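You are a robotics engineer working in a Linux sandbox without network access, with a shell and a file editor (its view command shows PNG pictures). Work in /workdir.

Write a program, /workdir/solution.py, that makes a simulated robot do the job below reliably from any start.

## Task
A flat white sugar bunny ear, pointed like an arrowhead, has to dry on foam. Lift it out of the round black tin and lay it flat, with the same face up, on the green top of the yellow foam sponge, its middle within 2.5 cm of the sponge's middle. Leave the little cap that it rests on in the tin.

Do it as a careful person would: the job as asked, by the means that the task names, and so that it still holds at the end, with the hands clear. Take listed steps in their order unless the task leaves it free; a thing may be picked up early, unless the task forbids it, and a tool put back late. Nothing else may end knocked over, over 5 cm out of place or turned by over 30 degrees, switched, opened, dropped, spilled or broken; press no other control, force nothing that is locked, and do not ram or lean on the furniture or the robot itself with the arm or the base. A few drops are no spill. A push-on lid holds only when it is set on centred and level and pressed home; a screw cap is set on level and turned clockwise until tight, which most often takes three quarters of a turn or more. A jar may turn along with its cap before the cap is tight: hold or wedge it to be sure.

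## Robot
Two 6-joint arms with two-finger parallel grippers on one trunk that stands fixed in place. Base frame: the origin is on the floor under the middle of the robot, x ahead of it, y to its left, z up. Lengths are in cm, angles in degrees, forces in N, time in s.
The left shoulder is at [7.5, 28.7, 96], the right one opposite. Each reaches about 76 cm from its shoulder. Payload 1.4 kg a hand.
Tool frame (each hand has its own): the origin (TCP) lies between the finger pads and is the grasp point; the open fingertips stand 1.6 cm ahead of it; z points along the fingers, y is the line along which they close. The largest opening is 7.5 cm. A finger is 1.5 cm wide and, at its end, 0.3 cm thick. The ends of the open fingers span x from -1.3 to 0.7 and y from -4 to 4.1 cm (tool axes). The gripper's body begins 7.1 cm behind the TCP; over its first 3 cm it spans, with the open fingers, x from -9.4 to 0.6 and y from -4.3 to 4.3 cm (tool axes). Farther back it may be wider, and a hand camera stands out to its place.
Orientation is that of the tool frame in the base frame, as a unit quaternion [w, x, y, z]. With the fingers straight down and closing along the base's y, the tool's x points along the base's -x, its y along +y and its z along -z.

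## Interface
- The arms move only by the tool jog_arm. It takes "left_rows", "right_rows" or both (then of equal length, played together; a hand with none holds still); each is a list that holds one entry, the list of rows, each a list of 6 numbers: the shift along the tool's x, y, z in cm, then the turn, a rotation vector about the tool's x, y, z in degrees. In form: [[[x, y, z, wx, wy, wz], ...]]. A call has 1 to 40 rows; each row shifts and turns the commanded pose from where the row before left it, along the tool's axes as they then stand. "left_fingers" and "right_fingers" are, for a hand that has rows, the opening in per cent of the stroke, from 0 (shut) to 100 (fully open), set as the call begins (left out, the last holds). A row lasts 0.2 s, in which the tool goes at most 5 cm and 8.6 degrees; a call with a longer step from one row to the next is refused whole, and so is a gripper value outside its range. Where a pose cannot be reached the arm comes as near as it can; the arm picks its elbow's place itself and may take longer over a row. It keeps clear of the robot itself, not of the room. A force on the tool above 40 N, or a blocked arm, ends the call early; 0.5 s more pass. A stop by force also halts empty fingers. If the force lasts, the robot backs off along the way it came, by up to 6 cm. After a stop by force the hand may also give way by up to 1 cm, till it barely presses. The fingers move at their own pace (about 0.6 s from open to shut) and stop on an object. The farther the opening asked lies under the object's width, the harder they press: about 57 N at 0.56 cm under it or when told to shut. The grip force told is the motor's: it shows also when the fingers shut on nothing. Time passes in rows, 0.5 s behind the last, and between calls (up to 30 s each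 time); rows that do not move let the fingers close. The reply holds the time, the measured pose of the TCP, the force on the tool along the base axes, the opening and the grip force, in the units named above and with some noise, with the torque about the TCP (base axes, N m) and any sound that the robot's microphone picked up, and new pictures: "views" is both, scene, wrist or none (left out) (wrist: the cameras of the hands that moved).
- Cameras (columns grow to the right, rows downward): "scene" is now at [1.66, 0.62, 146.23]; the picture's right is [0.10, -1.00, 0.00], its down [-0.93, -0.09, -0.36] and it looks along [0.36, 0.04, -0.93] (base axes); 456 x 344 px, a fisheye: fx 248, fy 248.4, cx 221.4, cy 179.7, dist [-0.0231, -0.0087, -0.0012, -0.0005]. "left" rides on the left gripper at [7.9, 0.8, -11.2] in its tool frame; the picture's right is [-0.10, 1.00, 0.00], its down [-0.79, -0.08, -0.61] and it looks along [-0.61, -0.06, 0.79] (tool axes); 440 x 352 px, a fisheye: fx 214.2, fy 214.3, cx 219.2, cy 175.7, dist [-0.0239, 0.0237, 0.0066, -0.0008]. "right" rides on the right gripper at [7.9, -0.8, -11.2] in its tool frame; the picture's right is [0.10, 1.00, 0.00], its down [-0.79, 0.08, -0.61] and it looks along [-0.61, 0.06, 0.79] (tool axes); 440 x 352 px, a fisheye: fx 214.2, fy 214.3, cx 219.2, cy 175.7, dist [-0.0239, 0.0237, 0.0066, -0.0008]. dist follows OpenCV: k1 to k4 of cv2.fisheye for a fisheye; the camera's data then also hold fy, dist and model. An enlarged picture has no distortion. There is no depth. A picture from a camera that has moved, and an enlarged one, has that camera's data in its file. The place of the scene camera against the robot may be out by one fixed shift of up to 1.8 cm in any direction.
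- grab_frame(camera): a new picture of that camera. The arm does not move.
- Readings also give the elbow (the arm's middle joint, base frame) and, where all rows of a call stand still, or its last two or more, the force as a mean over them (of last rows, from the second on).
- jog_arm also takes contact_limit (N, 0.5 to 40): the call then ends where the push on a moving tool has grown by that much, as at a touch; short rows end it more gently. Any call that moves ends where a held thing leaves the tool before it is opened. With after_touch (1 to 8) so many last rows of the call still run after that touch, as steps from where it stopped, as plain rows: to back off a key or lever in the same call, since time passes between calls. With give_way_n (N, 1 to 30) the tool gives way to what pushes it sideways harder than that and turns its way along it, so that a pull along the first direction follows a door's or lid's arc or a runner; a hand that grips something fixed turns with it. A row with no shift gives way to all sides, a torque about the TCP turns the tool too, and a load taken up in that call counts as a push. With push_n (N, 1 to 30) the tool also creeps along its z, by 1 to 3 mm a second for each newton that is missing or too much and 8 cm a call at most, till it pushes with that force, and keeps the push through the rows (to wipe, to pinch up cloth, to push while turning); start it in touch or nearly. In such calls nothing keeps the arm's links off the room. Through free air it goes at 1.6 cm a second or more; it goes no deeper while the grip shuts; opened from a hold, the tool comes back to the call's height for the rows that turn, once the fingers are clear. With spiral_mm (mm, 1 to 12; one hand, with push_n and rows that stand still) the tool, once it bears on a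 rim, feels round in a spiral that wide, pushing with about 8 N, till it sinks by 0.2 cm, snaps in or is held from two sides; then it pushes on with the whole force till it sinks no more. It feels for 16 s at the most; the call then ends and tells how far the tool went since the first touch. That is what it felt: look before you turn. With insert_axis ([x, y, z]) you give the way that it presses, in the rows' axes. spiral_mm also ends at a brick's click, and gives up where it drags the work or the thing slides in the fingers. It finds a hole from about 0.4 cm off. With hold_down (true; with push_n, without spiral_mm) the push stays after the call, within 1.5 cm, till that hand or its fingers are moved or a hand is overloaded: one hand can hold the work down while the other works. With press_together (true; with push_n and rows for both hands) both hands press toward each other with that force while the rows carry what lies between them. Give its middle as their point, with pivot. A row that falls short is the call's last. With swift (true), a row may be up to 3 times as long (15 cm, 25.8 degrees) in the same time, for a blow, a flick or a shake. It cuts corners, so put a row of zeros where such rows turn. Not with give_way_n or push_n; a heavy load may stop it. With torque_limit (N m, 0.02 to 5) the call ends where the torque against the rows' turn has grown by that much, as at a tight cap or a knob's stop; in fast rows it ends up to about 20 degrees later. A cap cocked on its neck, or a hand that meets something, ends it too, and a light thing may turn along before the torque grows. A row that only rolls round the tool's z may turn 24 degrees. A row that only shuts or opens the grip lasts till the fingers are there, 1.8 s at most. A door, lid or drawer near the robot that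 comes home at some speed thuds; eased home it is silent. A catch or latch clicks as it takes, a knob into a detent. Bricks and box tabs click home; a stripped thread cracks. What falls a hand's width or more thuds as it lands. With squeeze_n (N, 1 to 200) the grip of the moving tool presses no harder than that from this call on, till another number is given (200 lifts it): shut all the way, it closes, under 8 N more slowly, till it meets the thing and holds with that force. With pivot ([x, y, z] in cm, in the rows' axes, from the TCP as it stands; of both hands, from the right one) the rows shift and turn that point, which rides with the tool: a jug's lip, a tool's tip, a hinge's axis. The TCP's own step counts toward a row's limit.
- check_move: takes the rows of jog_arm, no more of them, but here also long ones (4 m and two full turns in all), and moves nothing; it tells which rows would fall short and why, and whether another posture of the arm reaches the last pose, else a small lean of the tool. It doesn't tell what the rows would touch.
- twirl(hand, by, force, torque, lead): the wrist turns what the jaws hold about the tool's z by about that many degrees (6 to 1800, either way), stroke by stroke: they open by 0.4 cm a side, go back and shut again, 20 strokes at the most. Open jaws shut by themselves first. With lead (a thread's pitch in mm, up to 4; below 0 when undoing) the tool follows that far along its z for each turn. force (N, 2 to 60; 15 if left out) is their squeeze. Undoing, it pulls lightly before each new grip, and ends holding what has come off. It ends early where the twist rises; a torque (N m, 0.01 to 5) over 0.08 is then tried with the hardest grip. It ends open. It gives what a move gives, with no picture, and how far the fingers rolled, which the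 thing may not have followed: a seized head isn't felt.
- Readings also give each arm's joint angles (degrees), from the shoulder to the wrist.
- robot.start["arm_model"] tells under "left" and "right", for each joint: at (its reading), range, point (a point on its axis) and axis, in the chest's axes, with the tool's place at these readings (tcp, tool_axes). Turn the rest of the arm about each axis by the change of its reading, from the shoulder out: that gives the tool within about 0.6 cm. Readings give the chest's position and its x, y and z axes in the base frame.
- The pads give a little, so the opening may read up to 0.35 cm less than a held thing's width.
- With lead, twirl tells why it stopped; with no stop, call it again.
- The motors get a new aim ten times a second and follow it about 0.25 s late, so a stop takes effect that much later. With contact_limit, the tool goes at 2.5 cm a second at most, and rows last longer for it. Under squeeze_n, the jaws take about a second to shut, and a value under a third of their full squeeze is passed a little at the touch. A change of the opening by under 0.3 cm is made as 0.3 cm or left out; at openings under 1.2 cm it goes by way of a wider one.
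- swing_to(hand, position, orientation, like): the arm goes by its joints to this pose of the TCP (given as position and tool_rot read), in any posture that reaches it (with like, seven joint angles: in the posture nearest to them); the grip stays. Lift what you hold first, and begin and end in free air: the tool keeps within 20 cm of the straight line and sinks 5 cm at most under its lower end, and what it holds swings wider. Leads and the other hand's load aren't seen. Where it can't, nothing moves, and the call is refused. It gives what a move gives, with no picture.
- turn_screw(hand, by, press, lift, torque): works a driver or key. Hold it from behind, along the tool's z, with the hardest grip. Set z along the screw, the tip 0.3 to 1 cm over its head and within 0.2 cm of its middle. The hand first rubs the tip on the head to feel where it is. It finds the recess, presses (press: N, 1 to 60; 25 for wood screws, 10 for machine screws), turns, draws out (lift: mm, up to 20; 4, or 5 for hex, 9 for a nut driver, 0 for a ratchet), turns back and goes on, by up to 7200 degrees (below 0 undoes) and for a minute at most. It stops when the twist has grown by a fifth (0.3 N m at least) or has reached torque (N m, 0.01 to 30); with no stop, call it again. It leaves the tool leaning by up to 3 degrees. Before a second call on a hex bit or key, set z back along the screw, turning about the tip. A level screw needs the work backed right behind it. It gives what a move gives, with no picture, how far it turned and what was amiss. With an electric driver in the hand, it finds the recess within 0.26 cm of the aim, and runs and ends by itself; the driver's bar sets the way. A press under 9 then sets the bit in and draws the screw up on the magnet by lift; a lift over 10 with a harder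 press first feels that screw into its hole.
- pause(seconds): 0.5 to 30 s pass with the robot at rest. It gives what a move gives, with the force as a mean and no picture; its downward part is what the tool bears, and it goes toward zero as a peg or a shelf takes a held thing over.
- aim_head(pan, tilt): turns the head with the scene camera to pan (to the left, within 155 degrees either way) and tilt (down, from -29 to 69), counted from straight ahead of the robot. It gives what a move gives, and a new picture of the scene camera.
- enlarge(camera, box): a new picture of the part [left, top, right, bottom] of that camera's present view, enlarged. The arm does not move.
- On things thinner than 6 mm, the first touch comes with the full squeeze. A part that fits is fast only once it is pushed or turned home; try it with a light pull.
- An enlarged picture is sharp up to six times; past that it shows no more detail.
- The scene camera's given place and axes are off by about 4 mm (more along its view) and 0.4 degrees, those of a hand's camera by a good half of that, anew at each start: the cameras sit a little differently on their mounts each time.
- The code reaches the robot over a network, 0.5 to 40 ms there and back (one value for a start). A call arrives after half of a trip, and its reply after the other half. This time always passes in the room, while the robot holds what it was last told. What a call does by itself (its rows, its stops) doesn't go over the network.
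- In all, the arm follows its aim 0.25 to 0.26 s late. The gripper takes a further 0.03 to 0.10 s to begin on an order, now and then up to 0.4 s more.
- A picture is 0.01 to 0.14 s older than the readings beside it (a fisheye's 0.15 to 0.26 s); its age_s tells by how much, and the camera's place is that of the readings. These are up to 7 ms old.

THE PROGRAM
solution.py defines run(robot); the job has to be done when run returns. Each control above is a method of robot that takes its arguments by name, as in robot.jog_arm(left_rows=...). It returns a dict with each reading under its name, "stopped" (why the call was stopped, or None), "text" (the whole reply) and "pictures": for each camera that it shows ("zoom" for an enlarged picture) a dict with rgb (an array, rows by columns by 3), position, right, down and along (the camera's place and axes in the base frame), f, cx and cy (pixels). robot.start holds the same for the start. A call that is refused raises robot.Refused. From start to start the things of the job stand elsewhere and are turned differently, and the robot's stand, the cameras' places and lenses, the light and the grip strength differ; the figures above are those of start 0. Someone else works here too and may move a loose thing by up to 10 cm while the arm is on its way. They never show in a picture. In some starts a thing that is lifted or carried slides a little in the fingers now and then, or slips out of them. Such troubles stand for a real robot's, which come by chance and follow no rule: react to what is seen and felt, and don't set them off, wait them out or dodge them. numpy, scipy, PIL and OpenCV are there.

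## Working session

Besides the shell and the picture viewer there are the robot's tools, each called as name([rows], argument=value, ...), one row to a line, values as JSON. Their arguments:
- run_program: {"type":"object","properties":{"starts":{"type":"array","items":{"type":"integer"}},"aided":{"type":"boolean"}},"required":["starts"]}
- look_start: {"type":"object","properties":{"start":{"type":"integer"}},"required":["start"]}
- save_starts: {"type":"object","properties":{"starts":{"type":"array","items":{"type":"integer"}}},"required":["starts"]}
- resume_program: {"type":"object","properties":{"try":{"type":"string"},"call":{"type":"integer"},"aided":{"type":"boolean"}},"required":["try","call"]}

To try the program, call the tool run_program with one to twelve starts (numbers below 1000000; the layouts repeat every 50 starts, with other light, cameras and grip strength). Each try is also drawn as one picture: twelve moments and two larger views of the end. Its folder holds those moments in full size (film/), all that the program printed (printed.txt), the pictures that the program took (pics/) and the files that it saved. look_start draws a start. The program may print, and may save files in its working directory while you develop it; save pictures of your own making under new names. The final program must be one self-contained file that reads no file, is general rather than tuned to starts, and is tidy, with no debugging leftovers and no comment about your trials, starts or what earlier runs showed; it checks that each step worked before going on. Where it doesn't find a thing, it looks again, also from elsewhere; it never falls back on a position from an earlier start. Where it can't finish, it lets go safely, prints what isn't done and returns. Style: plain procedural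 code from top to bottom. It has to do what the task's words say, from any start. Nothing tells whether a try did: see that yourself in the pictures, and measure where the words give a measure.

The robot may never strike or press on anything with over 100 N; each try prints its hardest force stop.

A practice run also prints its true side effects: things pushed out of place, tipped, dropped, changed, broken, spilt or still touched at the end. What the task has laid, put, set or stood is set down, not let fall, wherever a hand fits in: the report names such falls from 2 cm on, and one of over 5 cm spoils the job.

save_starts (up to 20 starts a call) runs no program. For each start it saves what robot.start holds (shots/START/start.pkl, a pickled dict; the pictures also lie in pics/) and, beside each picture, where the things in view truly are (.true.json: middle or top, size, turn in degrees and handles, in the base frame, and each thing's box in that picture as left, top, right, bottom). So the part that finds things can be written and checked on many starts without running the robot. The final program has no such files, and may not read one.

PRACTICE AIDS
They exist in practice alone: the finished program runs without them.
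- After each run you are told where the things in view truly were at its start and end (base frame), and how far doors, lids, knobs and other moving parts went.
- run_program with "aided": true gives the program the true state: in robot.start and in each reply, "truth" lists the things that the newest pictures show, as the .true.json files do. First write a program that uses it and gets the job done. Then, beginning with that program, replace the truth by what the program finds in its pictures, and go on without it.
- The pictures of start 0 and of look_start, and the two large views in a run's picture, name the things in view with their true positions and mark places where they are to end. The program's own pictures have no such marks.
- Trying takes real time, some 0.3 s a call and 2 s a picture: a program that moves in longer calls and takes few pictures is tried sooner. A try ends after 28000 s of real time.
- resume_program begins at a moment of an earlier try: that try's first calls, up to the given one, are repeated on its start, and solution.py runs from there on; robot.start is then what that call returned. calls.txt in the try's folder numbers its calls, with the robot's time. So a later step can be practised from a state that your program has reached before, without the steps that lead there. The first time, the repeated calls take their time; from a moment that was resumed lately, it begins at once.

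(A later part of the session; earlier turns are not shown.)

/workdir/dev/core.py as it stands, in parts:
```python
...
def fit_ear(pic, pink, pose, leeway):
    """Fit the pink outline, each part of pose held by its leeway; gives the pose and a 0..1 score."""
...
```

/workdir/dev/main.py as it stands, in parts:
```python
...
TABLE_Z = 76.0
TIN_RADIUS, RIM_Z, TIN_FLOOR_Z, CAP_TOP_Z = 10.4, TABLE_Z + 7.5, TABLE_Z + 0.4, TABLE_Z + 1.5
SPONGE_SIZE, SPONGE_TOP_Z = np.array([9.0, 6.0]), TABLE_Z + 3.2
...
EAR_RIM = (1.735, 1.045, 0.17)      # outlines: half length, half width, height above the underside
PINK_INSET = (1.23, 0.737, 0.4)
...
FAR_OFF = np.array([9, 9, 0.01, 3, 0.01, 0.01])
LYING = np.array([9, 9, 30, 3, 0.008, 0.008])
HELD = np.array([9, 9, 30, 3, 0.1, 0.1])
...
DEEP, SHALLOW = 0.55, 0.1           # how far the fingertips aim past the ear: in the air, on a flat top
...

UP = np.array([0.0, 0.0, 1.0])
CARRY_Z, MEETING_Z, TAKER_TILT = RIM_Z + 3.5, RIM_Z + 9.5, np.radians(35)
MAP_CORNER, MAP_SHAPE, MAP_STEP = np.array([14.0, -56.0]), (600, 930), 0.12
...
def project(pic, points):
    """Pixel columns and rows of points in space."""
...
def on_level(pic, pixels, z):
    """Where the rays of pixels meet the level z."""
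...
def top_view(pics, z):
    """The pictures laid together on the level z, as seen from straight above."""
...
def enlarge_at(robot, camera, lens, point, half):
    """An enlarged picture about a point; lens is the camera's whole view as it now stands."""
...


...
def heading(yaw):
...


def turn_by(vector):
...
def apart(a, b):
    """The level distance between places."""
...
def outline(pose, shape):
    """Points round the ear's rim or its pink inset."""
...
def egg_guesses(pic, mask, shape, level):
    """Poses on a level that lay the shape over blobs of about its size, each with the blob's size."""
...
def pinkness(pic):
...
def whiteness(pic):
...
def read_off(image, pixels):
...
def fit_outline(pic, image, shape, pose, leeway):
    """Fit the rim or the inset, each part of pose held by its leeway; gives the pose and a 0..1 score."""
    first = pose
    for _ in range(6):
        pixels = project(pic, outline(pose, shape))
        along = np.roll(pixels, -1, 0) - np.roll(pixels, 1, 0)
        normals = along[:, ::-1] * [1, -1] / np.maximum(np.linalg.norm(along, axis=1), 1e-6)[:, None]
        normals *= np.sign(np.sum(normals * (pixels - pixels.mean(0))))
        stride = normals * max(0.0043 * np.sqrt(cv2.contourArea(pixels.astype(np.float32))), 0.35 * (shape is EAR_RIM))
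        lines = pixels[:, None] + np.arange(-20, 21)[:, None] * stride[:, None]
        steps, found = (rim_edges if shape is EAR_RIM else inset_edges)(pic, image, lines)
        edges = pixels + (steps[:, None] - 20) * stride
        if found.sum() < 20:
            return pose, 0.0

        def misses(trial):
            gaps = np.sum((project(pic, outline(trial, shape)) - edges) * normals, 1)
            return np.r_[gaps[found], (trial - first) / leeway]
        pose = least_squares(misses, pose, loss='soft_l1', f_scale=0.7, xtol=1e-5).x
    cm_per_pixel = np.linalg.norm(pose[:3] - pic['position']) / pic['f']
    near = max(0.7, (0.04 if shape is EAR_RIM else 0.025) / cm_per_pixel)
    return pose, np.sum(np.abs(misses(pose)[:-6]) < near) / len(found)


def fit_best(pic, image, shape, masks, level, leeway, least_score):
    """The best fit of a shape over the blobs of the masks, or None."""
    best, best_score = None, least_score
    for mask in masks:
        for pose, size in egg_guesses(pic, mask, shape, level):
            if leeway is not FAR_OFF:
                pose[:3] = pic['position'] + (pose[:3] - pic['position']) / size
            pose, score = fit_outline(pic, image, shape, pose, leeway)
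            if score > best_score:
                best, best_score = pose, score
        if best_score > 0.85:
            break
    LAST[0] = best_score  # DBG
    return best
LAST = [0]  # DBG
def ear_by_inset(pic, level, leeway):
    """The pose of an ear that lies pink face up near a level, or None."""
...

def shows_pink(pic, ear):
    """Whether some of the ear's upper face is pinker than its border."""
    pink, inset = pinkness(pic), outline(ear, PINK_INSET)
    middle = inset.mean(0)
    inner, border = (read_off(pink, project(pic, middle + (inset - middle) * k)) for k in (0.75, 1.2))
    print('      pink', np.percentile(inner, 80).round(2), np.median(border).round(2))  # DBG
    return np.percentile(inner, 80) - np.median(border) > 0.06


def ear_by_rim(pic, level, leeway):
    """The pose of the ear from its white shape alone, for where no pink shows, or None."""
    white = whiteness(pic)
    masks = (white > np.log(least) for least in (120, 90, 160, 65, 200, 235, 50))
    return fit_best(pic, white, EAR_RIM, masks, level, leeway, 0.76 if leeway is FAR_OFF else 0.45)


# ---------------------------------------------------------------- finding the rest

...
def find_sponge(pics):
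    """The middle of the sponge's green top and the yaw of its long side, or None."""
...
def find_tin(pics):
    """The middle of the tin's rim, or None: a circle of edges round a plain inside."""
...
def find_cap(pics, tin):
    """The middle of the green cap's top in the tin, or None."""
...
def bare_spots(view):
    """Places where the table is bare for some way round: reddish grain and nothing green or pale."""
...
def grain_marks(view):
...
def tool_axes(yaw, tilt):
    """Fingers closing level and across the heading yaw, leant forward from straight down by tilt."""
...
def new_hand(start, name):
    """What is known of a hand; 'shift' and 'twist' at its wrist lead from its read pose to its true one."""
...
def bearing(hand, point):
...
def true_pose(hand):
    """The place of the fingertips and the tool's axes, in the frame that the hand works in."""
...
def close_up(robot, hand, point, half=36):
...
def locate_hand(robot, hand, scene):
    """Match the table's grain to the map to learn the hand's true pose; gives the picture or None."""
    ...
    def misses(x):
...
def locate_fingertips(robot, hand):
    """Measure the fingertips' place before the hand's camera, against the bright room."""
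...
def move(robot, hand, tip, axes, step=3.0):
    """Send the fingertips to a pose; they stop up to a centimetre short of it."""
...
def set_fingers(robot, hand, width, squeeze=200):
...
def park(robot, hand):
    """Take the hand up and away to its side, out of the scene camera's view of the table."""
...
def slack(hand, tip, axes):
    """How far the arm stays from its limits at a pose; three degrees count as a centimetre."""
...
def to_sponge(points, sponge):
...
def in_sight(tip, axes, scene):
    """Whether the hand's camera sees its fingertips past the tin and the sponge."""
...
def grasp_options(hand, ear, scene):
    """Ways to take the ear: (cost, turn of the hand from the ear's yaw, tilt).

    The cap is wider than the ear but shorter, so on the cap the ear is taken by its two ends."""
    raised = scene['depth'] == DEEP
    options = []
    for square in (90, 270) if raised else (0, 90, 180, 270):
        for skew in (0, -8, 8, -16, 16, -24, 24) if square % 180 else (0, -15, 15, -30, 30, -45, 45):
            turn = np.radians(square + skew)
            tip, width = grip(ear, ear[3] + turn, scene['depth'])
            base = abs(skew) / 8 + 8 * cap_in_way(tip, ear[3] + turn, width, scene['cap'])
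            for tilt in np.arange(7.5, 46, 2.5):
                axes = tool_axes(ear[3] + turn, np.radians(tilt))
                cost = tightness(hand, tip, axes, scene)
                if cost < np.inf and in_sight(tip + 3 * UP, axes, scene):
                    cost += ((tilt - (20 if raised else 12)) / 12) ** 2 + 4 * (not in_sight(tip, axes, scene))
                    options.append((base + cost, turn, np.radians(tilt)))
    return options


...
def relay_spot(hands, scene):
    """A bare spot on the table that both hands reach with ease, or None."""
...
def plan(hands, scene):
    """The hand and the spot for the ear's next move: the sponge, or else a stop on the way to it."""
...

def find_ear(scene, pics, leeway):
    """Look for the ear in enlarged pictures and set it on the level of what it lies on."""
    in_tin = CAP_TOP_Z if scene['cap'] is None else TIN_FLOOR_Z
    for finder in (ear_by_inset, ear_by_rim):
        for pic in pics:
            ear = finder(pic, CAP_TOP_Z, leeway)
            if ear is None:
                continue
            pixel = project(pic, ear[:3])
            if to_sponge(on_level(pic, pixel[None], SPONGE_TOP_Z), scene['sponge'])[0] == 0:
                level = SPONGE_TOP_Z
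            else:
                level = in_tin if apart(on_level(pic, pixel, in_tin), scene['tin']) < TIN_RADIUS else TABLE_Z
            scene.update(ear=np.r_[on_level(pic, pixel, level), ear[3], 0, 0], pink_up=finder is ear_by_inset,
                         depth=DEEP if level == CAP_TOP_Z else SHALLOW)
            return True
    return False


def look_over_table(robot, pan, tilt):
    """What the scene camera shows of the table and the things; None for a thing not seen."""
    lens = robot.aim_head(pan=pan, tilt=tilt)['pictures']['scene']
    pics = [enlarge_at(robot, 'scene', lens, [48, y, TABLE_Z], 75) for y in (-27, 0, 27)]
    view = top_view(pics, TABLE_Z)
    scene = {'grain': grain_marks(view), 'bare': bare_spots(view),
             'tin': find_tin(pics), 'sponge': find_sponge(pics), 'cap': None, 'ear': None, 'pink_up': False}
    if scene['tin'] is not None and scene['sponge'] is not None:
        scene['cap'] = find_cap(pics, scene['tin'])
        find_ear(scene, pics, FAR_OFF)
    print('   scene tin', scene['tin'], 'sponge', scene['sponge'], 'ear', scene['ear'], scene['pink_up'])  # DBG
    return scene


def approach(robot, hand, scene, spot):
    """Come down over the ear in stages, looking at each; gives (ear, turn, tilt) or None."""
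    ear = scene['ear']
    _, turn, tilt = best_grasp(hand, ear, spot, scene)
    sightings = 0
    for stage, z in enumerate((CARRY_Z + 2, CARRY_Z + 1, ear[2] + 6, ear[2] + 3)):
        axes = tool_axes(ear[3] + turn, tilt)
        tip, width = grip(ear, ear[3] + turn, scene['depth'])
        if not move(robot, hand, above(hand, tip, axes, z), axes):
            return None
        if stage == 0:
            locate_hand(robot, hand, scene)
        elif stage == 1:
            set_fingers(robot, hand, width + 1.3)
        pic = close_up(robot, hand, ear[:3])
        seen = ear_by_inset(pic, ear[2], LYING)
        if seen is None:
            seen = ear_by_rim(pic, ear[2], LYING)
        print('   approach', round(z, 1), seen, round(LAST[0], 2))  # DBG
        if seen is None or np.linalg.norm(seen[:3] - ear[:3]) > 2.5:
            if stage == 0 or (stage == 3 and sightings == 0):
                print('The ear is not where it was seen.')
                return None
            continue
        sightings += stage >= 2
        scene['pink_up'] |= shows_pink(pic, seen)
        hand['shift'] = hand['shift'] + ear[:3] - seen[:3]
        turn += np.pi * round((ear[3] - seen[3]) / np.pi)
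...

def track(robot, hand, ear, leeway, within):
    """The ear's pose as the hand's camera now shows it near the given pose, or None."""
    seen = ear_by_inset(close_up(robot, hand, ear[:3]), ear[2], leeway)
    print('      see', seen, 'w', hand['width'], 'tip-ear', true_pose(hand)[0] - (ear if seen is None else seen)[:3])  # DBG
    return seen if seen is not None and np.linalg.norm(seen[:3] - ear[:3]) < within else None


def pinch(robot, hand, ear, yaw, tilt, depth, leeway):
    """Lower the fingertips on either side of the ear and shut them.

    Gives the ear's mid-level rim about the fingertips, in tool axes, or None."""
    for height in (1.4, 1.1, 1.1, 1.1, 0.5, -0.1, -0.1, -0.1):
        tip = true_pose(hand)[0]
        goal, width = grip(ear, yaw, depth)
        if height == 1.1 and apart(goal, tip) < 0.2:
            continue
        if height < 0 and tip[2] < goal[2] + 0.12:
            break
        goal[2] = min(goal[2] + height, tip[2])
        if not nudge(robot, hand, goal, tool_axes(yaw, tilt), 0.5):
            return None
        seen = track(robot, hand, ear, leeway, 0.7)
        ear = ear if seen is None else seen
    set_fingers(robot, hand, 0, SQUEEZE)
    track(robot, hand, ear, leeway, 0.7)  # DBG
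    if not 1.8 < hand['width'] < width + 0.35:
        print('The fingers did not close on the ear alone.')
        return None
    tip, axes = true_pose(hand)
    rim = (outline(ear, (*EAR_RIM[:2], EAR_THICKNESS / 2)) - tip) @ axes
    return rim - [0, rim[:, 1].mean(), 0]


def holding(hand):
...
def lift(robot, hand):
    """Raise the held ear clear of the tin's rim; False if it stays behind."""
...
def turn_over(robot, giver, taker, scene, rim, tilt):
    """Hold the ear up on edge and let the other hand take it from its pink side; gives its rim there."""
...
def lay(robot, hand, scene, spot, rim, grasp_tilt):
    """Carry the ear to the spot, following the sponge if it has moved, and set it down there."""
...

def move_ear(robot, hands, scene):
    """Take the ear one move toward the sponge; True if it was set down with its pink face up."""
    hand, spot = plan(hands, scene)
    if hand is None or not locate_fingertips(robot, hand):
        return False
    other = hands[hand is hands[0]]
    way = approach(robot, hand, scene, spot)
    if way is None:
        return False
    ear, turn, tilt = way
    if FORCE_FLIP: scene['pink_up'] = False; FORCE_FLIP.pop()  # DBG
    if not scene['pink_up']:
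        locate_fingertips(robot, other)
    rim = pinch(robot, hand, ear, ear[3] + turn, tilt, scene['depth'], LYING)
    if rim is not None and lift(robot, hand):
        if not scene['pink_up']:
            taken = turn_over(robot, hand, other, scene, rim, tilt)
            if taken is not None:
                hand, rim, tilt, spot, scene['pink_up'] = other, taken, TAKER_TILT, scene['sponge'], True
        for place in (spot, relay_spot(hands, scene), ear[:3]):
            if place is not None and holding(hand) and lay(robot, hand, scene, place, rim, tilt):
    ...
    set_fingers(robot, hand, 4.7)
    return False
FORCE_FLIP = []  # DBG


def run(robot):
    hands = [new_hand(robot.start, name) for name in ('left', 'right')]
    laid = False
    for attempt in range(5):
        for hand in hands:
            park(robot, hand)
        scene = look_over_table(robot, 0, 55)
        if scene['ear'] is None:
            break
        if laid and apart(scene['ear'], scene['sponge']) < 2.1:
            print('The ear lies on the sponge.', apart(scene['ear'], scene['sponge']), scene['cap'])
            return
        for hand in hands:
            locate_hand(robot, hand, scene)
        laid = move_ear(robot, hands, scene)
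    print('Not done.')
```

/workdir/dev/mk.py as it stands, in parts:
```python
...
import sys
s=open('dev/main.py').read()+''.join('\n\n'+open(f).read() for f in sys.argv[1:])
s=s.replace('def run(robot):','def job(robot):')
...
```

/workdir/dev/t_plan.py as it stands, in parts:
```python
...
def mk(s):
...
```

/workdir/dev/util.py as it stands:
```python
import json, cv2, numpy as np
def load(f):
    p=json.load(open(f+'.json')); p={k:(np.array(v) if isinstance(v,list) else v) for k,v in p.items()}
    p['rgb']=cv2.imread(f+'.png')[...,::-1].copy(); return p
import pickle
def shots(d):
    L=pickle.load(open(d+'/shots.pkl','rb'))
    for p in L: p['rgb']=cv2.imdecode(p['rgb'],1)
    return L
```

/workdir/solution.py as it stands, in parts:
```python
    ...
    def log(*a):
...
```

```bash
cd /workdir; for d in runs/019_*; do echo $d; grep -E "HELD|^[A-Z]" $d/log.txt | sed 's/array//g; s/ *HELD//; s/  */ /g' | cut -c1-120; done
```

```text
runs/019_start0
 (([ 0.61, -0.01, 0.95]), ([267., 1., 0.])) w 3.42 z 76.6
 (([ 0.59, -0.02, 0.95]), ([269., 7., 0.])) w 3.42 z 78.5
 (([ 0.59, -0.02, 0.95]), ([269., 7., 0.])) w 3.42 z 86.0
 (([ 0.66, -0.01, 0.91]), ([270., 7., -0.])) w 3.42 z 87.5
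 (([-3.03, -0.1 , 2.98]), ([156., 13., 3.])) w 3.42 z 82.3
 (([ 0.65, -0.03, 0.91]), ([271., 12., -0.])) w 3.34 z 80.1
 (([-3.66, -0.18, 3.29]), ([163., 15., 10.])) w 3.34 z 79.3
The ear lies on the sponge. 0.3772675229941096 [ 49.58 -15.62 77.5 ]
runs/019_start1
 (([ 0.5 , -0. , 0.92]), ([267., 1., 1.])) w 3.4 z 76.6
 (([0.51, 0. , 0.92]), ([268., 1., 1.])) w 3.4 z 78.6
 (([0.5 , 0. , 0.92]), ([268., 1., 1.])) w 3.4 z 86.1
 (([0.56, 0.01, 0.78]), ([272., 3., 1.])) w 3.4 z 87.4
 None w 3.4 z 82.0
 (([ 0.28, -0.04, 1.01]), ([256., 8., 6.])) w 3.4 z 80.0
 (([ 0.53, -0. , 0.81]), ([267., 4., 2.])) w 3.4 z 79.4
The ear lies on the sponge. 0.3805209459900047 [ 46.55 -13.3 77.5 ]
runs/019_start12
 (([ 0.43, -0.02, 0.87]), ([267., 2., 1.])) w 3.39 z 76.6
 (([ 0.46, -0.02, 0.85]), ([269., 1., 1.])) w 3.39 z 78.5
 (([-3.52, -0.17, 3.17]), ([160., 16., 5.])) w 3.35 z 86.0
 (([ 0.42, -0.05, 0.86]), ([266., 12., 1.])) w 3.35 z 87.8
 (([ 0.4 , -0.05, 0.87]), ([265., 12., 1.])) w 3.35 z 82.3
 (([ 0.39, -0.05, 0.88]), ([265., 12., 1.])) w 3.35 z 80.2
 (([ 0.46, -0.04, 0.85]), ([267., 11., 2.])) w 3.35 z 79.3
The ear lies on the sponge. 0.42004657694899455 [ 48.98 -12.02 77.5 ]
runs/019_start15
 (([ 0.3 , -0.01, 0.74]), ([268., 1., 0.])) w 3.41 z 76.8
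 (([ 0.31, -0.01, 0.74]), ([269., 1., 0.])) w 3.41 z 78.7
 (([ 0.3 , -0.01, 0.75]), ([269., 1., 0.])) w 3.41 z 86.0
 (([ 0.39, -0.01, 0.69]), ([269., 1., 0.])) w 3.41 z 87.4
 (([ 0.38, -0.01, 0.69]), ([268., 1., 0.])) w 3.41 z 82.4
 (([ 0.2 , -0.05, 0.83]), ([259., 5., 2.])) w 3.41 z 79.7
 (([ 0.25, -0.04, 0.81]), ([260., 4., 3.])) w 3.41 z 79.2
The ear lies on the sponge. 0.1820169066384276 [ 51.08 -24.32 77.5 ]
runs/019_start18
 (([ 0.52, -0.01, 1. ]), ([268., 1., 1.])) w 3.42 z 76.5
 (([ 0.54, -0.01, 0.99]), ([269., 1., 0.])) w 3.42 z 78.3
 (([ 0.53, -0.01, 1. ]), ([269., 1., 0.])) w 3.42 z 86.0
 (([ 0.01, -0.1 , 1.39]), ([255., 14., 9.])) w 3.39 z 87.6
 (([ 0.55, -0.02, 0.97]), ([272., 9., 0.])) w 3.39 z 82.3
 (([ 0.56, -0.02, 0.96]), ([273., 8., 0.])) w 3.39 z 79.8
 (([ 0.56, -0.02, 0.96]), ([273., 8., -0.])) w 3.39 z 79.4
The ear lies on the sponge. 0.2984722422297076 [ 50.31 -12.26 77.5 ]
runs/019_start20
 (([ 0.44, -0.02, 0.86]), ([268., 1., 1.])) w 3.41 z 76.6
 (([ 0.45, -0.01, 0.86]), ([269., 1., 1.])) w 3.41 z 78.4
 (([ 0.45, -0.01, 0.86]), ([269., 1., 1.])) w 3.41 z 85.8
 (([ 0.54, -0.01, 0.8 ]), ([268., 1., 0.])) w 3.41 z 87.5
 (([ 0.52, -0.01, 0.81]), ([268., 1., 0.])) w 3.41 z 82.2
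 (([0.58, 0. , 0.77]), ([277., 2., 1.])) w 3.38 z 80.0
 (([ 0.58, -0. , 0.76]), ([277., 3., 1.])) w 3.38 z 79.3
The ear lies on the sponge. 0.10771466824522292 [ 56.22 -16.9 77.5 ]
runs/019_start27
 (([ 0.44, -0.01, 0.77]), ([267., 1., 1.])) w 3.38 z 76.7
 (([ 0.46, -0. , 0.76]), ([268., 1., 1.])) w 3.38 z 78.4
 (([ 0.46, -0. , 0.76]), ([268., 1., 1.])) w 3.38 z 86.1
 (([0.51, 0. , 0.72]), ([269., 0., -0.])) w 3.38 z 87.5
 (([0.5 , 0. , 0.73]), ([269., 1., -0.])) w 3.38 z 82.5
 (([ 0.48, -0. , 0.74]), ([269., 1., 0.])) w 3.38 z 79.8
 (([ 0.46, -0.01, 0.78]), ([263., 3., 2.])) w 3.38 z 79.4
The ear lies on the sponge. 0.12389592548416796 [48.68 -7.64 77.5 ]
runs/019_start28
 (([ 0.36, -0.02, 1.04]), ([267., 1., 1.])) w 3.41 z 76.4
 (([ 0.36, -0.01, 1.04]), ([268., 1., 0.])) w 3.41 z 78.5
 (([ 0.35, -0.02, 1.05]), ([268., 1., 0.])) w 3.41 z 86.2
 (([ 0.42, -0.01, 0.99]), ([270., 1., -0.])) w 3.41 z 87.3
 (([ 0.41, -0.01, 1. ]), ([269., 1., -0.])) w 3.41 z 82.1
 (([ 0.43, -0.01, 1. ]), ([268., 1., 0.])) w 3.41 z 80.1
 (([ 0.43, -0.01, 0.99]), ([269., 1., -0.])) w 3.41 z 79.3
The ear lies on the sponge. 0.18795611775971668 [ 49.7 -22.58 77.5 ]
runs/019_start29
 (([0.5 , 0.01, 1. ]), ([92., 1., -0.])) w 3.42 z 76.6
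 (([0.51, 0. , 0.99]), ([92., 1., -0.])) w 3.42 z 79.0
 (([0.51, 0. , 0.99]), ([91., 0., 0.])) w 3.42 z 86.2
 (([0.52, 0.01, 0.99]), ([92., 1., -0.])) w 3.42 z 86.8
 (([0.51, 0.01, 0.99]), ([452., 1., -0.])) w 3.42 z 82.2
 (([0.49, 0.01, 1.01]), ([93., 1., -0.])) w 3.42 z 80.0
 (([-0.03, 0.1 , 1.39]), ([470., 7., -5.])) w 3.42 z 79.1
The ear lies on the sponge. 0.11617709059815924 [ 43.92 -11.35 77.5 ]
runs/019_start3
 (([ 0.35, -0.01, 1.05]), ([268., 1., 1.])) w 3.4 z 76.5
 (([ 0.37, -0. , 1.04]), ([269., 1., 0.])) w 3.42 z 78.4
 (([ 0.36, -0. , 1.05]), ([269., 1., 0.])) w 3.42 z 86.0
 (([ 0.42, -0.02, 0.97]), ([274., 7., -0.])) w 3.4 z 87.5
 (([ 0.41, -0.02, 0.98]), ([274., 7., -0.])) w 3.4 z 82.4
 (([ 0.43, -0.02, 0.97]), ([273., 7., 0.])) w 3.4 z 80.0
 (([ 0.34, -0.04, 1.08]), ([263., 11., 5.])) w 3.4 z 79.4
Not done.
```

```bash
cd /workdir && tail -32 runs/019_start3/log.txt | grep -v HELD | cut -c1-170; ls runs/019_start3/pics | tail -12 | tr '\n' ' '
```

```text
      down [-0.07  0.04  0.83] 3.4
      down [0.12 0.11 0.15] 3.4
      tin score 0.53 0.22
      cap area 8.0 r 1.75 [ 51.74 -17.9   77.5 ]
   scene tin [ 52.04 -17.96  83.5 ] sponge [52.49  1.43 79.2   1.51] ear [ 86.06 -51.74  76.     2.87   0.     0.  ] True
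      located left 175 [ 1.62 -0.97 -0.44] [ 1.54  0.77 -1.96] tip [27.5  46.09 99.9 ]
      located right 65 [ 1.35 -1.1   0.2 ] [-2.06  0.68  1.05] tip [ 26.5  -45.56 100.43]
   plan [52.49  1.43 79.2   1.51] [inf inf]
   plan [46.64 11.2  76.  ] [inf inf]
      tin score 0.52 0.2
      cap area 8.0 r 1.77 [ 51.74 -17.84  77.5 ]
   scene tin [ 52.04 -17.96  83.5 ] sponge [52.49  1.43 79.2   1.51] ear [ 86.07 -51.75  76.     2.86   0.     0.  ] True
      located left 161 [ 1.68 -0.97 -0.46] [ 1.5   0.81 -1.97] tip [27.37 46.15 99.91]
      located right 65 [ 1.2  -1.08  0.22] [-2.01  0.54  1.3 ] tip [ 26.53 -45.75 100.18]
   plan [52.49  1.43 79.2   1.51] [inf inf]
   plan [46.64 11.2  76.  ] [inf inf]
      tin score 0.52 0.21
      cap area 8.0 r 1.75 [ 51.74 -17.78  77.5 ]
   scene tin [ 52.04 -17.96  83.5 ] sponge [52.49  1.44 79.2   1.51] ear [ 86.08 -51.75  76.     2.85   0.     0.  ] True
      located left 168 [ 1.56 -0.96 -0.5 ] [ 1.57  0.69 -1.94] tip [27.24 46.21 99.89]
      located right 65 [ 1.13 -1.02  0.22] [-2.01  0.37  1.3 ] tip [ 26.66 -45.68  99.94]
   plan [52.49  1.44 79.2   1.51] [inf inf]
   plan [46.64 11.2  76.  ] [inf inf]
      tin score 0.52 0.2
      cap area 8.0 r 1.75 [ 51.74 -17.9   77.5 ]
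   scene tin [ 52.04 -17.96  83.5 ] sponge [52.48  1.42 79.2   1.51] ear [ 86.02 -51.71  76.     2.88   0.     0.  ] True
      located left 171 [ 1.69 -0.9  -0.46] [ 1.53  0.87 -1.97] tip [27.3  46.23 99.93]
      located right 65 [ 1.16 -0.93  0.3 ] [-1.85  0.39  1.4 ] tip [ 26.7  -45.65 100.03]
   plan [52.48  1.42 79.2   1.51] [inf inf]
   plan [46.64 11.2  76.  ] [inf inf]
Not done.
085_scene.json 085_scene.png 086_zoom.json 086_zoom.png 087_zoom.json 087_zoom.png 088_zoom.json 088_zoom.png 089_left.json 089_left.png 090_right.json 090_right.png 
```

```bash
cd /workdir && cat > dev/t_cover.py <<'E'
import sys; sys.path.insert(0,'dev')
from t_plan import *
rng=np.random.default_rng(0)
for s in map(int,sys.argv[1:]):
    sc=mk(s); sc['cap']=np.r_[sc['tin'][:2],CAP_TOP_Z]; sc['depth']=SHALLOW
    print('layout',s,sc['tin'],sc['sponge'])
    for x in np.arange(sc['tin'][0]+20,sc['tin'][0]-14,-2):
        row=''
        for y in np.arange(sc['sponge'][1]+14,sc['tin'][1]-14,-1.5):
            p=np.array([x,y,TABLE_Z]); d=apart(p,sc['tin'])
            if abs(d-TIN_RADIUS)<1.2: row+='#'; continue
            if d<2.4: row+='c'; continue
            if d<TIN_RADIUS: p[2]=TIN_FLOOR_Z
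            t=to_sponge(p[None],sc['sponge'])[0]
            if t==0: p[2]=SPONGE_TOP_Z
            elif t<1.05: row+='s'; continue
            ear=np.r_[p,rng.uniform(0,6.28),0,0]
            ok=[len(grasp_options(h,ear,sc))>0 for h in hands]
            row+='.LRB'[ok[0]+2*ok[1]]
        print('%5.1f'%x,row,flush=True)
E
time python dev/t_cover.py 0 4
```

```text
layout 0 [ 51.  -15.   83.5] [48.7  18.1  79.2   1.57]
 71.0 LLLLLLLLLLLLLLL..................RRRRRRRR
 69.0 LLLLLLLLLLLLLLLLLLL...............RRRRRRR
 67.0 LLLLLLLLLLLLLLLLLLLLLL..............RRRRR
 65.0 LLLLLLLLLLLLLLLLLLLLLLBLL............RRRR
 63.0 LLLLLLLLLLLLLLLLLLBBBBBLL.............RRR
 61.0 LLLLLLLLLLLLLLLBBBBBBBBLL...########..RRR
 59.0 LLLLLLLLLLLLLLBBBBBBBBBLL.###RRRRRR###.RR
 57.0 LLLLLLLLLLLLLBBBBBBBBBLL.##.R..RRRR.R##RR
 55.0 LLLLLLLLLLLLLLBBBBBBBBLLL#R.RRRRRRR.R##RR
 53.0 LLLLLLLL...LLLBBBBBBBBLL##..RRBccRRRRR##R
 51.0 LLLLLLsLBBBBBsBBBBBBBBBL##RRRRccccRR..##R
 49.0 LLLLLLsBBBBBBsBBBBBBBBBB##R.RRRccRRR..##R
 47.0 LLLLLLsBBBBBBsBBBBBBBBBBB#.R.RRRRRR..##RR
 45.0 LLLLLLsssssssBBBBBBBBBBBB##....RR....##RR
 43.0 LLLLBBBBBBBBBBBBBBBBBBBBBB###......###RRR
 41.0 LLLBBBBBBBBBBBBBBBBBBBBBBBBB########RRRRR
 39.0 LLBBBBBBBBBBBBBBBBBBBBBBBBBBBBBBBBBBBBBBB
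layout 4 [ 56.  -16.9  83.5] [58.5   0.   79.2   1.57]
 76.0 ..............................
 74.0 ..............................
 72.0 ...........................RRR
 70.0 LLLLLL......................RR
 68.0 LLLLLLLLL...................RR
 66.0 LLLLLLLL.........########...RR
 64.0 LLLLLL.........###RRRR..###..R
 62.0 LLLLLLsssssss.##RRR.R....R##.R
 60.0 LLBLLLsBBBBBLs##R.RRRRRR.RR#.R
 58.0 BBBBLLsBBBBBL##RRRRRccRRR.R##R
 56.0 BBBBLLsBBBBBB##R.RRccccRRRR##R
 54.0 BBBBBBBBBBB..##RRRRRccRRR..##R
 52.0 BBBBBBBBBBBBBB##.RRRRRRRR..#RR
 50.0 BBBBBBBBBBBBBB##..........##RR
 48.0 BBBBBBBBBBBBBBB###......###RRR
 46.0 BBBBBBBBBBBBBBBBB########RRRRR
 44.0 BBBBBBBBBBBBBBBBBBBBBBRBBRRRRR
real	1m54.213s
user	1m53.956s
sys	0m0.089s
```

```bash
cd /workdir && python - <<'E'
s=open('dev/main.py').read()
def between(a,b): return s[s.index(a):s.index(b)]
s=s.replace(between('def fit_best','def shows_pink'),'''def fit_ear(pic, shape, level, leeway):
    """The best fit of the ear's white rim or of its pink inset near a level: (score, pose)."""
    if shape is EAR_RIM:
        image = whiteness(pic)
        masks = (image > np.log(least) for least in (120, 90, 160, 65, 200, 235, 50))
    else:
        image, lit = pinkness(pic), pic['rgb'][..., 1:].min(-1) > 20
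        masks = ((image > least) & lit for least in (0.2, 0.15, 0.25, 0.11, 0.3, 0.08))
    best_score, best = 0, None
    for mask in masks:
        for pose, size in egg_guesses(pic, mask, shape, level):
            if leeway is not FAR_OFF:
                pose[:3] = pic['position'] + (pose[:3] - pic['position']) / size
            score, pose = fit_outline(pic, image, shape, pose, leeway)
            if score > best_score and pose[0] < FARTHEST_X and abs(pose[2] - level) < 4:
                best_score, best = score, pose
        if best_score > 0.85:
            break
    return best_score, best


''')
s=s.replace(between('def ear_by_rim','# ---------------------------------------------------------------- finding the rest'),'')
s=s.replace("            return pose, 0.0\n","            return 0, pose\n")
s=s.replace("    return pose, np.sum(np.abs(misses(pose)[:-6]) < near) / len(found)","    return np.sum(np.abs(misses(pose)[:-6]) < near) / len(found), pose")
s=s.replace("each part of pose held by its leeway; gives the pose and a 0..1 score.","each part of pose held by its leeway; gives a 0..1 score and the pose.")
s=s.replace("UP = np.array([0.0, 0.0, 1.0])\n","UP, FARTHEST_X = np.array([0.0, 0.0, 1.0]), 78\n")
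s=s.replace(between('def find_ear','def look_over_table'),'''def find_ear(scene, pics, leeway):
    """Look for the ear in pictures and set it on the level of what it lies on."""
    fits = [(*fit_ear(pic, shape, CAP_TOP_Z, leeway), pic) for shape in (PINK_INSET, EAR_RIM) for pic in pics]
    score, ear, pic = max(fits, key=lambda fit: fit[0])
    print('      ear scores', np.array([fit[0] for fit in fits]))  # DBG
    if score < 0.76:
        return
    pixel = project(pic, ear[:3])
    level = CAP_TOP_Z if scene['cap'] is None else TIN_FLOOR_Z
    if to_sponge(on_level(pic, pixel[None], SPONGE_TOP_Z), scene['sponge'])[0] == 0:
        level = SPONGE_TOP_Z
    elif apart(on_level(pic, pixel, level), scene['tin']) > TIN_RADIUS:
        level = TABLE_Z
    scene.update(ear=np.r_[on_level(pic, pixel, level), ear[3], 0, 0], pink_up=shows_pink(pic, ear),
                 depth=DEEP if level == CAP_TOP_Z else SHALLOW)


''')
s=s.replace('''def approach(robot''','''def look_by_hand(robot, hand, scene):
    """Look into the places that the tin and the sponge hide from the scene camera."""
    for thing, back in ((scene['tin'], 8), (scene['sponge'], 0), (scene['tin'], -8)):
        toward = bearing(hand, thing[:3])
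        for roll in (-100, 100):
            axes = tool_axes(toward, np.radians(35)) @ turn_by(np.radians(roll) * UP)
            eye = np.array([*thing[:2], CARRY_Z + 15]) - back * heading(toward)
            tip = eye + axes @ (hand['tip'] - hand['eye'])
            if scene['ear'] is None and slack(hand, tip, axes) > 1 and move(robot, hand, tip, axes, 4.0):
                pic = locate_hand(robot, hand, scene)
                if pic is not None:
                    find_ear(scene, [pic], LYING)
    park(robot, hand)


def survey(robot, hands):
    """Take the hands away and find the things, with the head and then the hands; None if one is missing."""
    for hand in hands:
        park(robot, hand)
    scene = None
    for pan, tilt in ((0, 55), (14, 64), (-14, 46)):
        seen = look_over_table(robot, pan, tilt)
        scene = scene if seen is None else seen
        if scene is not None and scene['ear'] is not None:
            break
    if scene is None:
        return None
    for hand in hands:
        locate_hand(robot, hand, scene)
        if scene['ear'] is None:
            look_by_hand(robot, hand, scene)
    return None if scene['ear'] is None else scene


def approach(robot''',1)
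s=s.replace(between('def look_over_table','def look_by_hand'),'''def look_over_table(robot, pan, tilt):
    """What the scene camera shows of the table and the things; None without the tin or the sponge."""
    lens = robot.aim_head(pan=pan, tilt=tilt)['pictures']['scene']
    pics = [enlarge_at(robot, 'scene', lens, [48, y, TABLE_Z], 75) for y in (-27, 0, 27)]
    tin, sponge, view = find_tin(pics), find_sponge(pics), top_view(pics, TABLE_Z)
    if tin is None or sponge is None:
        print('The', 'tin' if tin is None else 'sponge', 'is not seen.')
        return None
    scene = {'tin': tin, 'sponge': sponge, 'cap': find_cap(pics, tin), 'ear': None,
             'grain': grain_marks(view), 'bare': bare_spots(view)}
    find_ear(scene, pics, FAR_OFF)
    print('   scene tin', scene['tin'], 'sponge', scene['sponge'], 'ear', scene['ear'], scene.get('pink_up'))  # DBG
    return scene


''')
s=s.replace('''        seen = ear_by_inset(pic, ear[2], LYING)
        if seen is None:
            seen = ear_by_rim(pic, ear[2], LYING)
        print('   approach', round(z, 1), seen, round(LAST[0], 2))  # DBG
        if seen is None or np.linalg''','''        score, seen = fit_ear(pic, PINK_INSET, ear[2], LYING)
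        if score < 0.6:
            score, seen = fit_ear(pic, EAR_RIM, ear[2], LYING)
        print('   approach', round(z, 1), seen, round(score, 2))  # DBG
        if score < 0.45 or np.linalg''')
s=s.replace(between('def track','def pinch'),'''def track(robot, hand, ear, leeway, within):
    """The ear's pose as the hand's camera now shows its pink inset near the given pose, or None."""
    score, seen = fit_ear(close_up(robot, hand, ear[:3]), PINK_INSET, ear[2], leeway)
    print('      see', seen, round(score, 2), 'w', hand['width'], 'tip-ear', true_pose(hand)[0] - (ear if score < 0.6 else seen)[:3])  # DBG
    return seen if score > 0.6 and np.linalg.norm(seen[:3] - ear[:3]) < within else None


''')
s=s.replace("    if FORCE_FLIP: scene['pink_up'] = False; FORCE_FLIP.pop()  # DBG\n","").replace("FORCE_FLIP = []  # DBG\n","")
s=s.replace("4 * (not in_sight(tip, axes, scene))","sum(\n                        2 * (not in_sight(tip + height * UP, axes, scene)) for height in (0, 1, 2))")
s=s.replace(between('def move_ear','def run(robot)'),'''def move_ear(robot, hands, scene, face_known):
    """Take the ear one move toward the sponge; tells whether it is 'untouched', 'laid' or 'loose'."""
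    scene['pink_up'] |= face_known
    hand, spot = plan(hands, scene)
    if hand is None:
        print('Neither hand can get at the ear.')
        return 'untouched'
    other = hands[hand is hands[0]]
    way = approach(robot, hand, scene, spot) if locate_fingertips(robot, hand) else None
    if way is None:
        return 'untouched'
    ear, turn, tilt = way
    if not scene['pink_up']:
        locate_fingertips(robot, other)
    rim = pinch(robot, hand, ear, ear[3] + turn, tilt, scene['depth'], LYING)
    if rim is not None and lift(robot, hand):
        if not scene['pink_up']:
            taken = turn_over(robot, hand, other, scene, rim, tilt)
            if taken is not None:
                hand, rim, tilt, spot, scene['pink_up'] = other, taken, TAKER_TILT, scene['sponge'], True
        for place in (spot, relay_spot(hands, scene), ear[:3]):
            if place is not None and holding(hand) and lay(robot, hand, scene, place, rim, tilt):
                return 'laid' if scene['pink_up'] else 'loose'
    set_fingers(robot, hand, 4.7)
    return 'loose'


''')
s=s[:s.index('def run(robot)')]+'''def run(robot):
    hands = [new_hand(robot.start, name) for name in ('left', 'right')]
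    state = 'as found'
    for attempts_left in range(6, -1, -1):
        scene = survey(robot, hands)
        if scene is None:
            print('Not done: the ear, the tin or the sponge could not be found.')
            return
        if state == 'laid' and apart(scene['ear'], scene['sponge']) < 2.1:
            print('Done: the ear lies on the sponge, %.1f cm from its middle.' % apart(scene['ear'], scene['sponge']))
            if scene['cap'] is None:
                print('The cap could not be seen in the tin.')
            return
        if attempts_left:
            outcome = move_ear(robot, hands, scene, face_known=state != 'loose')
            state = state if outcome == 'untouched' else outcome
    print('Not done: the ear has not been laid face up on the middle of the sponge.')
'''
open('dev/main.py','w').write(s)
E
cat > dev/t_scene.py <<'E'
import sys, pickle, time, glob; sys.path.insert(0,'dev')
from main import *
from util import load
import builtins, main
main.print=lambda *a: None
for d in sorted(sum([glob.glob('runs/'+g) for g in sys.argv[1:]],[])):
    fs=[f[:-4] for f in sorted(glob.glob(d+'/pics/*zoom.png'))]
    fs=[f for f in fs if load(f)['position'][2]>130]
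    o=[]
    for k in range(0,min(len(fs),6),3):
        pics=[load(f) for f in fs[k:k+3]]
        fits = [(*fit_ear(pic, shape, CAP_TOP_Z, FAR_OFF), pic) for shape in (PINK_INSET, EAR_RIM) for pic in pics]
        score, ear, pic = max(fits, key=lambda fit: fit[0])
        false=max([f[0] for f in fits if f[1] is not None and apart(f[1],ear)>2],default=0)
        pink, inset = pinkness(pic), outline(ear, PINK_INSET)
        middle = inset.mean(0)
        inner, border = (read_off(pink, project(pic, middle + (inset - middle) * k)) for k in (0.75, 1.2))
        o.append('%.2f/%.2f (%.0f,%.0f) pink %.2f %.2f'%(score,false,*ear[:2],np.percentile(inner,80)-np.median(border),np.median(border)))
    print(d[5:],' | '.join(o),flush=True)
E
python dev/t_scene.py '011_start3' '014_start1' '015_start[15]' '017_start2[02]' '017_start1[38]' '019_start3'
```

```text
011_start3 1.00/0.39 (53,-18) pink 0.21 0.13 | 1.00/0.50 (55,-22) pink 0.01 0.10
014_start1 0.96/0.31 (47,-13) pink 0.13 0.05 | 0.99/0.57 (49,14) pink 0.09 0.10
015_start1 0.99/0.32 (47,-13) pink 0.14 0.04 | 0.92/0.53 (50,21) pink 0.10 0.03
015_start5 0.97/0.58 (56,-12) pink 0.11 0.04 | 0.90/0.58 (52,23) pink 0.09 0.01
017_start13 1.00/0.00 (52,-12) pink 0.15 0.03 | 0.94/0.53 (56,4) pink 0.13 0.01
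017_start18 1.00/0.31 (51,-12) pink 0.15 0.02 | 0.92/0.58 (46,19) pink 0.11 0.00
017_start20 1.00/0.44 (57,-17) pink 0.20 0.10 | 0.99/0.60 (70,9) pink -0.04 0.09
017_start22 1.00/0.38 (50,-13) pink 0.16 0.04 | 0.99/0.51 (50,16) pink 0.12 0.01
019_start3 1.00/0.38 (53,-18) pink 0.21 0.13 | 1.00/0.54 (54,2) pink 0.20 0.12
```

```bash
cd /workdir && sed -i 's/np.median(border) > 0.06/np.median(border) > 0.05/' dev/main.py && cat > dev/p_flip.py <<'E'
def patch(robot):
    plain_move, plain_fit, plain_pink, plain_pinch = move_ear, fit_ear, shows_pink, pinch
    flags = {'first': True, 'blind': False}
    def my_move(robot, hands, scene, face_known):
        if not flags['first']:
            return plain_move(robot, hands, scene, face_known)
        scene['pink_up'] = False
        r = plain_move(robot, hands, scene, False)
        print('First move', r)
        flags['first'] = r == 'untouched'
        return 'loose'
    def my_fit(pic, shape, level, leeway):
        if flags['first'] and leeway is HELD:
            return (0, None) if flags['blind'] else plain_fit(pic, EAR_RIM, level, leeway)
        return plain_fit(pic, shape, level, leeway)
    def my_pinch(*a):
        flags['blind'] = True
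        r = plain_pinch(*a)
        flags['blind'] = False
        return r
    globals().update(move_ear=my_move, fit_ear=my_fit, pinch=my_pinch, shows_pink=lambda p, e: plain_pink(p, e) and not flags['first'])
E
python dev/mk.py dev/p_flip.py
```

```text
(no output)
```

run_program(starts=[2,10], aided=true)

```text
start 2: the program ran to its end; ended at 144 s after 110 calls; force stops 0; side effects: none; picture: runs/020_start2/film.png
truly, at the start (base frame, cm): sugar bunny ear middle [38.6, -7.0, 77.7], turned 0.0 degrees; sponge middle [40.8, 19.5, 77.6]; cake tin middle [38.6, -7.0, 79.7], turned -90.0 degrees; lid middle [38.6, -7.0, 76.9], turned -90.0 degrees; tub lid middle [59.1, 16.5, 76.4], turned -90.0 degrees; ramekin middle [55.1, -4.5, 78.3], turned -90.0 degrees; golden syrup bottle flip lid middle [65.6, -10.0, 93.1], turned to -0.0 degrees (shut 0.0, open 150.0)
truly, at the end (base frame, cm): sugar bunny ear middle [40.8, 19.4, 79.4], turned 75.0 degrees; sponge middle [40.6, 19.6, 77.6]; cake tin middle [38.6, -7.0, 79.7], turned -90.0 degrees; golden syrup bottle flip lid middle [65.6, -10.0, 93.1], turned to -0.0 degrees (shut 0.0, open 150.0); lid middle [38.4, -6.9, 76.9], turned -88.0 degrees; plain cupcake in a yellow case middle [66.7, -25.1, 80.2]; golden syrup bottle middle [65.6, -10.0, 84.3], turned -70.0 degrees; ramekin middle [55.1, -4.5, 78.3], turned -90.0 degrees; plain cupcake in a pink case middle [77.6, -33.0, 80.1]; cooling rack middle [77.6, -29.0, 76.9], turned 0.0 degrees
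truly, parts that move: golden syrup bottle flip lid turns from 0 (shut) to 150 (open) degrees: -0 at the start, -0 to -0 on the way, -0 at the end
The left hand stopped early: out of reach
The right hand stopped early: out of reach
The right hand stopped early: out of reach
The right hand stopped early: out of reach
The right hand stopped early: out of reach
First move loose
The right hand stopped early: out of reach
The right hand stopped early: out of reach
The right hand stopped early: out of reach
The right hand stopped early: out of reach
The right hand stopped early: out of reach
The right hand stopped early: out of reach
Done: the ear lies on the sponge, 0.2 cm from its middle.

start 10: the program ran to its end; ended at 139 s after 106 calls; force stops 0; side effects: none; picture: runs/020_start10/film.png
truly, at the start (base frame, cm): sugar bunny ear middle [51.0, -12.1, 77.7], turned 0.0 degrees; sponge middle [47.8, 10.8, 77.6]; cake tin middle [51.0, -12.1, 79.7], turned -90.0 degrees
truly, at the end (base frame, cm): sugar bunny ear middle [47.0, 10.5, 79.4], turned -113.0 degrees; sponge middle [47.6, 10.7, 77.6]
truly, parts that move: golden syrup bottle flip lid turns from 0 (shut) to 150 (open) degrees: -0 at the start, -0 to -0 on the way, -0 at the end
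The left hand stopped early: out of reach
The left hand stopped early: out of reach
The left hand stopped early: out of reach
The left hand stopped early: out of reach
First move loose
The left hand stopped early: out of reach
The left hand stopped early: out of reach
The left hand stopped early: out of reach
Done: the ear lies on the sponge, 0.6 cm from its middle.
```

```bash
cd /workdir && sed -n '/lifted/,$p' runs/020_start10/log.txt | head -50 | cut -c1-330
```

```text
   lifted 3.39
   risen 3.39 [ 49.88 -11.96  86.28]
      see None 0 w 3.5 tip-ear [ 0.05 -1.24  8.72]
The left hand stopped early: out of reach
       ['t: 58.4', 'left hand out of reach, approached as far as the arm can: row 6 (row 6: joint 4 at its end (1 is at the shoulder); short by 0.6 cm and 0.0 degrees)', "left joints allow a turn about the tool's z of: [0.0, -50.0]"] [-20.4, 49.4, 0.0, 62.6, 84.9, 39.1, 62.1] tip [48.92 28.51 95.35] slack 1.0890536192594489 -1.8
The left hand stopped early: out of reach
       ['t: 59.1', 'left hand out of reach, approached as far as the arm can: row 1 (row 1: joint 4 at its end (1 is at the shoulder); short by 1.5 cm and 6.0 degrees)', "left joints allow a turn about the tool's z of: [0.0, -50.0]"] [-20.6, 49.4, 0.0, 62.8, 84.9, 40.2, 60.8] tip [48.6  28.78 95.01] slack 1.0656330083975198 6.17
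The left hand stopped early: out of reach
       ['t: 59.9', 'left hand out of reach, approached as far as the arm can: row 1 (row 1: joint 4 at its end (1 is at the shoulder); short by 1.5 cm and 6.0 degrees)', "left joints allow a turn about the tool's z of: [0.0, -60.0]"] [-20.9, 49.3, 0.0, 62.9, 84.9, 41.3, 58.7] tip [48.26 29.08 94.71] slack 0.9350262459073194 6.17
The left hand stopped early: out of reach
       ['t: 60.6', 'left hand out of reach, approached as far as the arm can: row 1 (row 1: joint 4 at its end (1 is at the shoulder); short by 1.1 cm and 4.0 degrees)', "left joints allow a turn about the tool's z of: [0.0, -60.0]"] [-21.4, 47.7, 0.0, 64.6, 85.1, 43.4, 55.9] tip [47.24 29.49 94.68] slack 0.9993023592100846 6.17
   lay 1.2 [47.11 11.54 79.2 ] [45.31 29.  ]
      located right 498 [-0.6   0.91 -0.69] [ 0.4  -0.17 -1.22] tip [45.81 10.29 87.17]
      sponge [47.02 11.4  79.2   1.03] w 3.39
   lay 1.19 [47.11 11.54 79.2 ] [45.31 29.  ]
      located right 398 [-0.58  0.86 -0.71] [ 0.42 -0.13 -1.24] tip [46.94 11.36 82.31]
      sponge [47.01 11.32 79.2   1.01] w 3.39
      down [0.03 0.05 1.12] 3.39
      down [ 0.09  0.13 -0.07] 3.39
First move loose
The left hand stopped early: out of reach
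       ['t: 74.3', 'left hand out of reach, approached as far as the arm can: row 1 (row 1: joint 4 at its end (1 is at the shoulder); short by 1.5 cm and 6.0 degrees)', "left joints allow a turn about the tool's z of: [0.0, -60.0]"] [-21.5, 47.0, 0.0, 65.1, 85.1, 44.6, 54.3] tip [46.76 29.68 94.62] slack 1.0481541489048158 6.17
The left hand stopped early: out of reach
       ['t: 75.0', 'left hand out of reach, approached as far as the arm can: row 1 (row 1: joint 4 at its end (1 is at the shoulder); short by 1.1 cm and 4.0 degrees)', "left joints allow a turn about the tool's z of: [0.0, -60.0]"] [-21.9, 45.2, 0.0, 66.0, 85.2, 46.7, 51.1] tip [45.98 30.23 94.92] slack 1.0393618547714898 6.17
The left hand stopped early: out of reach
       ['t: 75.8', 'left hand out of reach, approached as far as the arm can: row 1 (row 1: joint 4 at its end (1 is at the shoulder); short by 1.0 cm and 4.0 degrees)', "left joints allow a turn about the tool's z of: [0.0, -70.0]"] [-22.2, 44.4, 0.0, 66.6, 85.3, 48.8, 48.0] tip [45.23 30.71 94.69] slack 0.9774196494443999 6.17
      tin score 0.4 0.2
      cap area 7.5 r 1.67 [ 49.4  -11.24  77.5 ]
      ear scores [0.49 1.   0.99 0.51 0.92 0.93]
      pink 0.29 0.09
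   scene tin [ 49.88 -11.24  83.5 ] sponge [46.83 11.37 79.2   1.03] ear [47.06 11.34 79.2   5.5   0.    0.  ] True
      located left 358 [0.28 0.58 0.08] [-0.85  3.06 -0.97] tip [45.63 30.72 94.67]
      located right 223 [-1.1   0.95 -0.61] [-0.46 -0.51 -1.21] tip [ 26.72 -45.68 100.05]
   plan [46.83 11.37 79.2   1.03] [0.89 3.8 ]
      located left 413 [-0.11  0.75  0.02] [-1.46  3.95  1.78] tip [44.93 11.63 90.24]
   approach 89.0 [47.11 11.48 79.15  5.51  0.    0.  ] 1.0
      pink 0.31 0.03
   grasp left 0.91 [90.  12.5]
   approach 88.0 [47.08 11.3  79.17  5.51  0.    0.  ] 1.0
      pink 0.31 0.03
   approach 85.2 [47.01 11.26 79.24  5.51  0.    0.  ] 1.0
      pink 0.31 0.03
   approach 82.2 [47.06 11.3  79.21  5.51  0.    0.  ] 1.0
      pink 0.35 0.07
      see [47.11 11.51 79.2   5.52  0.    0.01] 1.0 w 4.69 tip-ear [-0.39 -0.66  1.31]
      see [47.14 11.58 79.19  5.52  0.    0.  ] 1.0 w 4.69 tip-ear [-0.27 -0.41  1.06]
      see [47.16 11.57 79.19  5.52  0.    0.  ] 1.0 w 4.69 tip-ear [-0.4  -0.03  0.61]
      see [47.11 11.58 79.22  5.52  0.    0.  ] 1.0 w 4.69 tip-ear [-0.3   0.08  0.6 ]
      see [47.12 11.53 79.19  5.52  0.    0.  ] 1.0 w 4.69 tip-ear [-0.08 -0.07  0.58]
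      see [47.11 11.5  79.16  5.51  0.01  0.  ] 1.0 w 4.69 tip-ear [ 0.02 -0.11  0.  ]
```

```bash
cd /workdir && python - <<'E'
import sys,pickle; sys.path.insert(0,'dev')
from main import *
from util import shots
st=pickle.load(open('shots/0/start.pkl','rb'))
print(st['arm_model']['left']['range'], st['arm_model']['left']['at'])
ims=[]
for d in ('runs/020_start10','runs/020_start2'):
    S=shots(d)
    for p in S:
        if abs(p['point'][1])>60: 
            im=p['rgb'][...,::-1].copy(); print(im.shape,p['point'],p['position']); ims.append(cv2.resize(im,(400,400)))
cv2.imwrite('dev/a.png',np.hstack(ims))
E
ls runs/020_start10/film; sed -n '/lifted/,$p' runs/020_start2/log.txt | head -8 | cut -c1-330
```

```text
[[-148.0, 173.0], [-88.0, 118.0], [0.0, 0.0], [2.0, 175.0], [-88.0, 88.0], [2.0, 178.0], [-118.0, 118.0]] [40.29, 9.64, 0.0, 84.25, 85.77, 89.54, 40.12]
(440, 440, 3) [ 48.44 -93.52  12.76] [  47.43 -108.49   27.76]
(440, 440, 3) [46.79 93.31 12.48] [ 45.63 107.6   27.07]
(440, 440, 3) [48.09 93.77 12.32] [ 47.12 107.74  23.  ]
00_0s.png
01_12s.png
02_23s.png
03_34s.png
04_47s.png
05_58s.png
06_78s.png
07_88s.png
08_99s.png
09_113s.png
10_129s.png
11_139s.png
   lifted 3.41
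   risen 3.41 [36.82 -5.89 86.05]
The left hand stopped early: out of reach
       ['t: 45.2', "left hand out of reach, approached as far as the arm can: row 10 (row 10: the arm can't take that pose from this posture; short by 1.0 cm and 6.0 degrees)", "left joints allow a turn about the tool's z of: [30.0, -10.0]"] [46.3, 62.5, 0.0, 17.1, 78.8, 91.2, 6.1] tip [41.2  -7.7  92.53] slack 0.046159293594001
      see [48.09 93.77 12.32  4.7  -0.    0.11] 0.81 w 3.51 tip-ear [-1.47  0.41  8.62]
      see [ 47.75 100.63  15.24   7.83  -0.39   0.74] 0.51 w 3.51 tip-ear [-0.27  0.59  4.44]
The right hand stopped early: out of reach
       ['t: 62.4', 'right hand out of reach, approached as far as the arm can: row 2 (row 2: joint 4 at its end (1 is at the shoulder); short by 0.7 cm and 0.0 degrees)', "right joints allow a turn about the tool's z of: [50.0, 0.0]"] [-8.6, 52.7, 0.0, 59.1, 87.7, 36.4, 66.3] tip [ 48.   -18.75  95.32] slack 0.15159995331245865 
```

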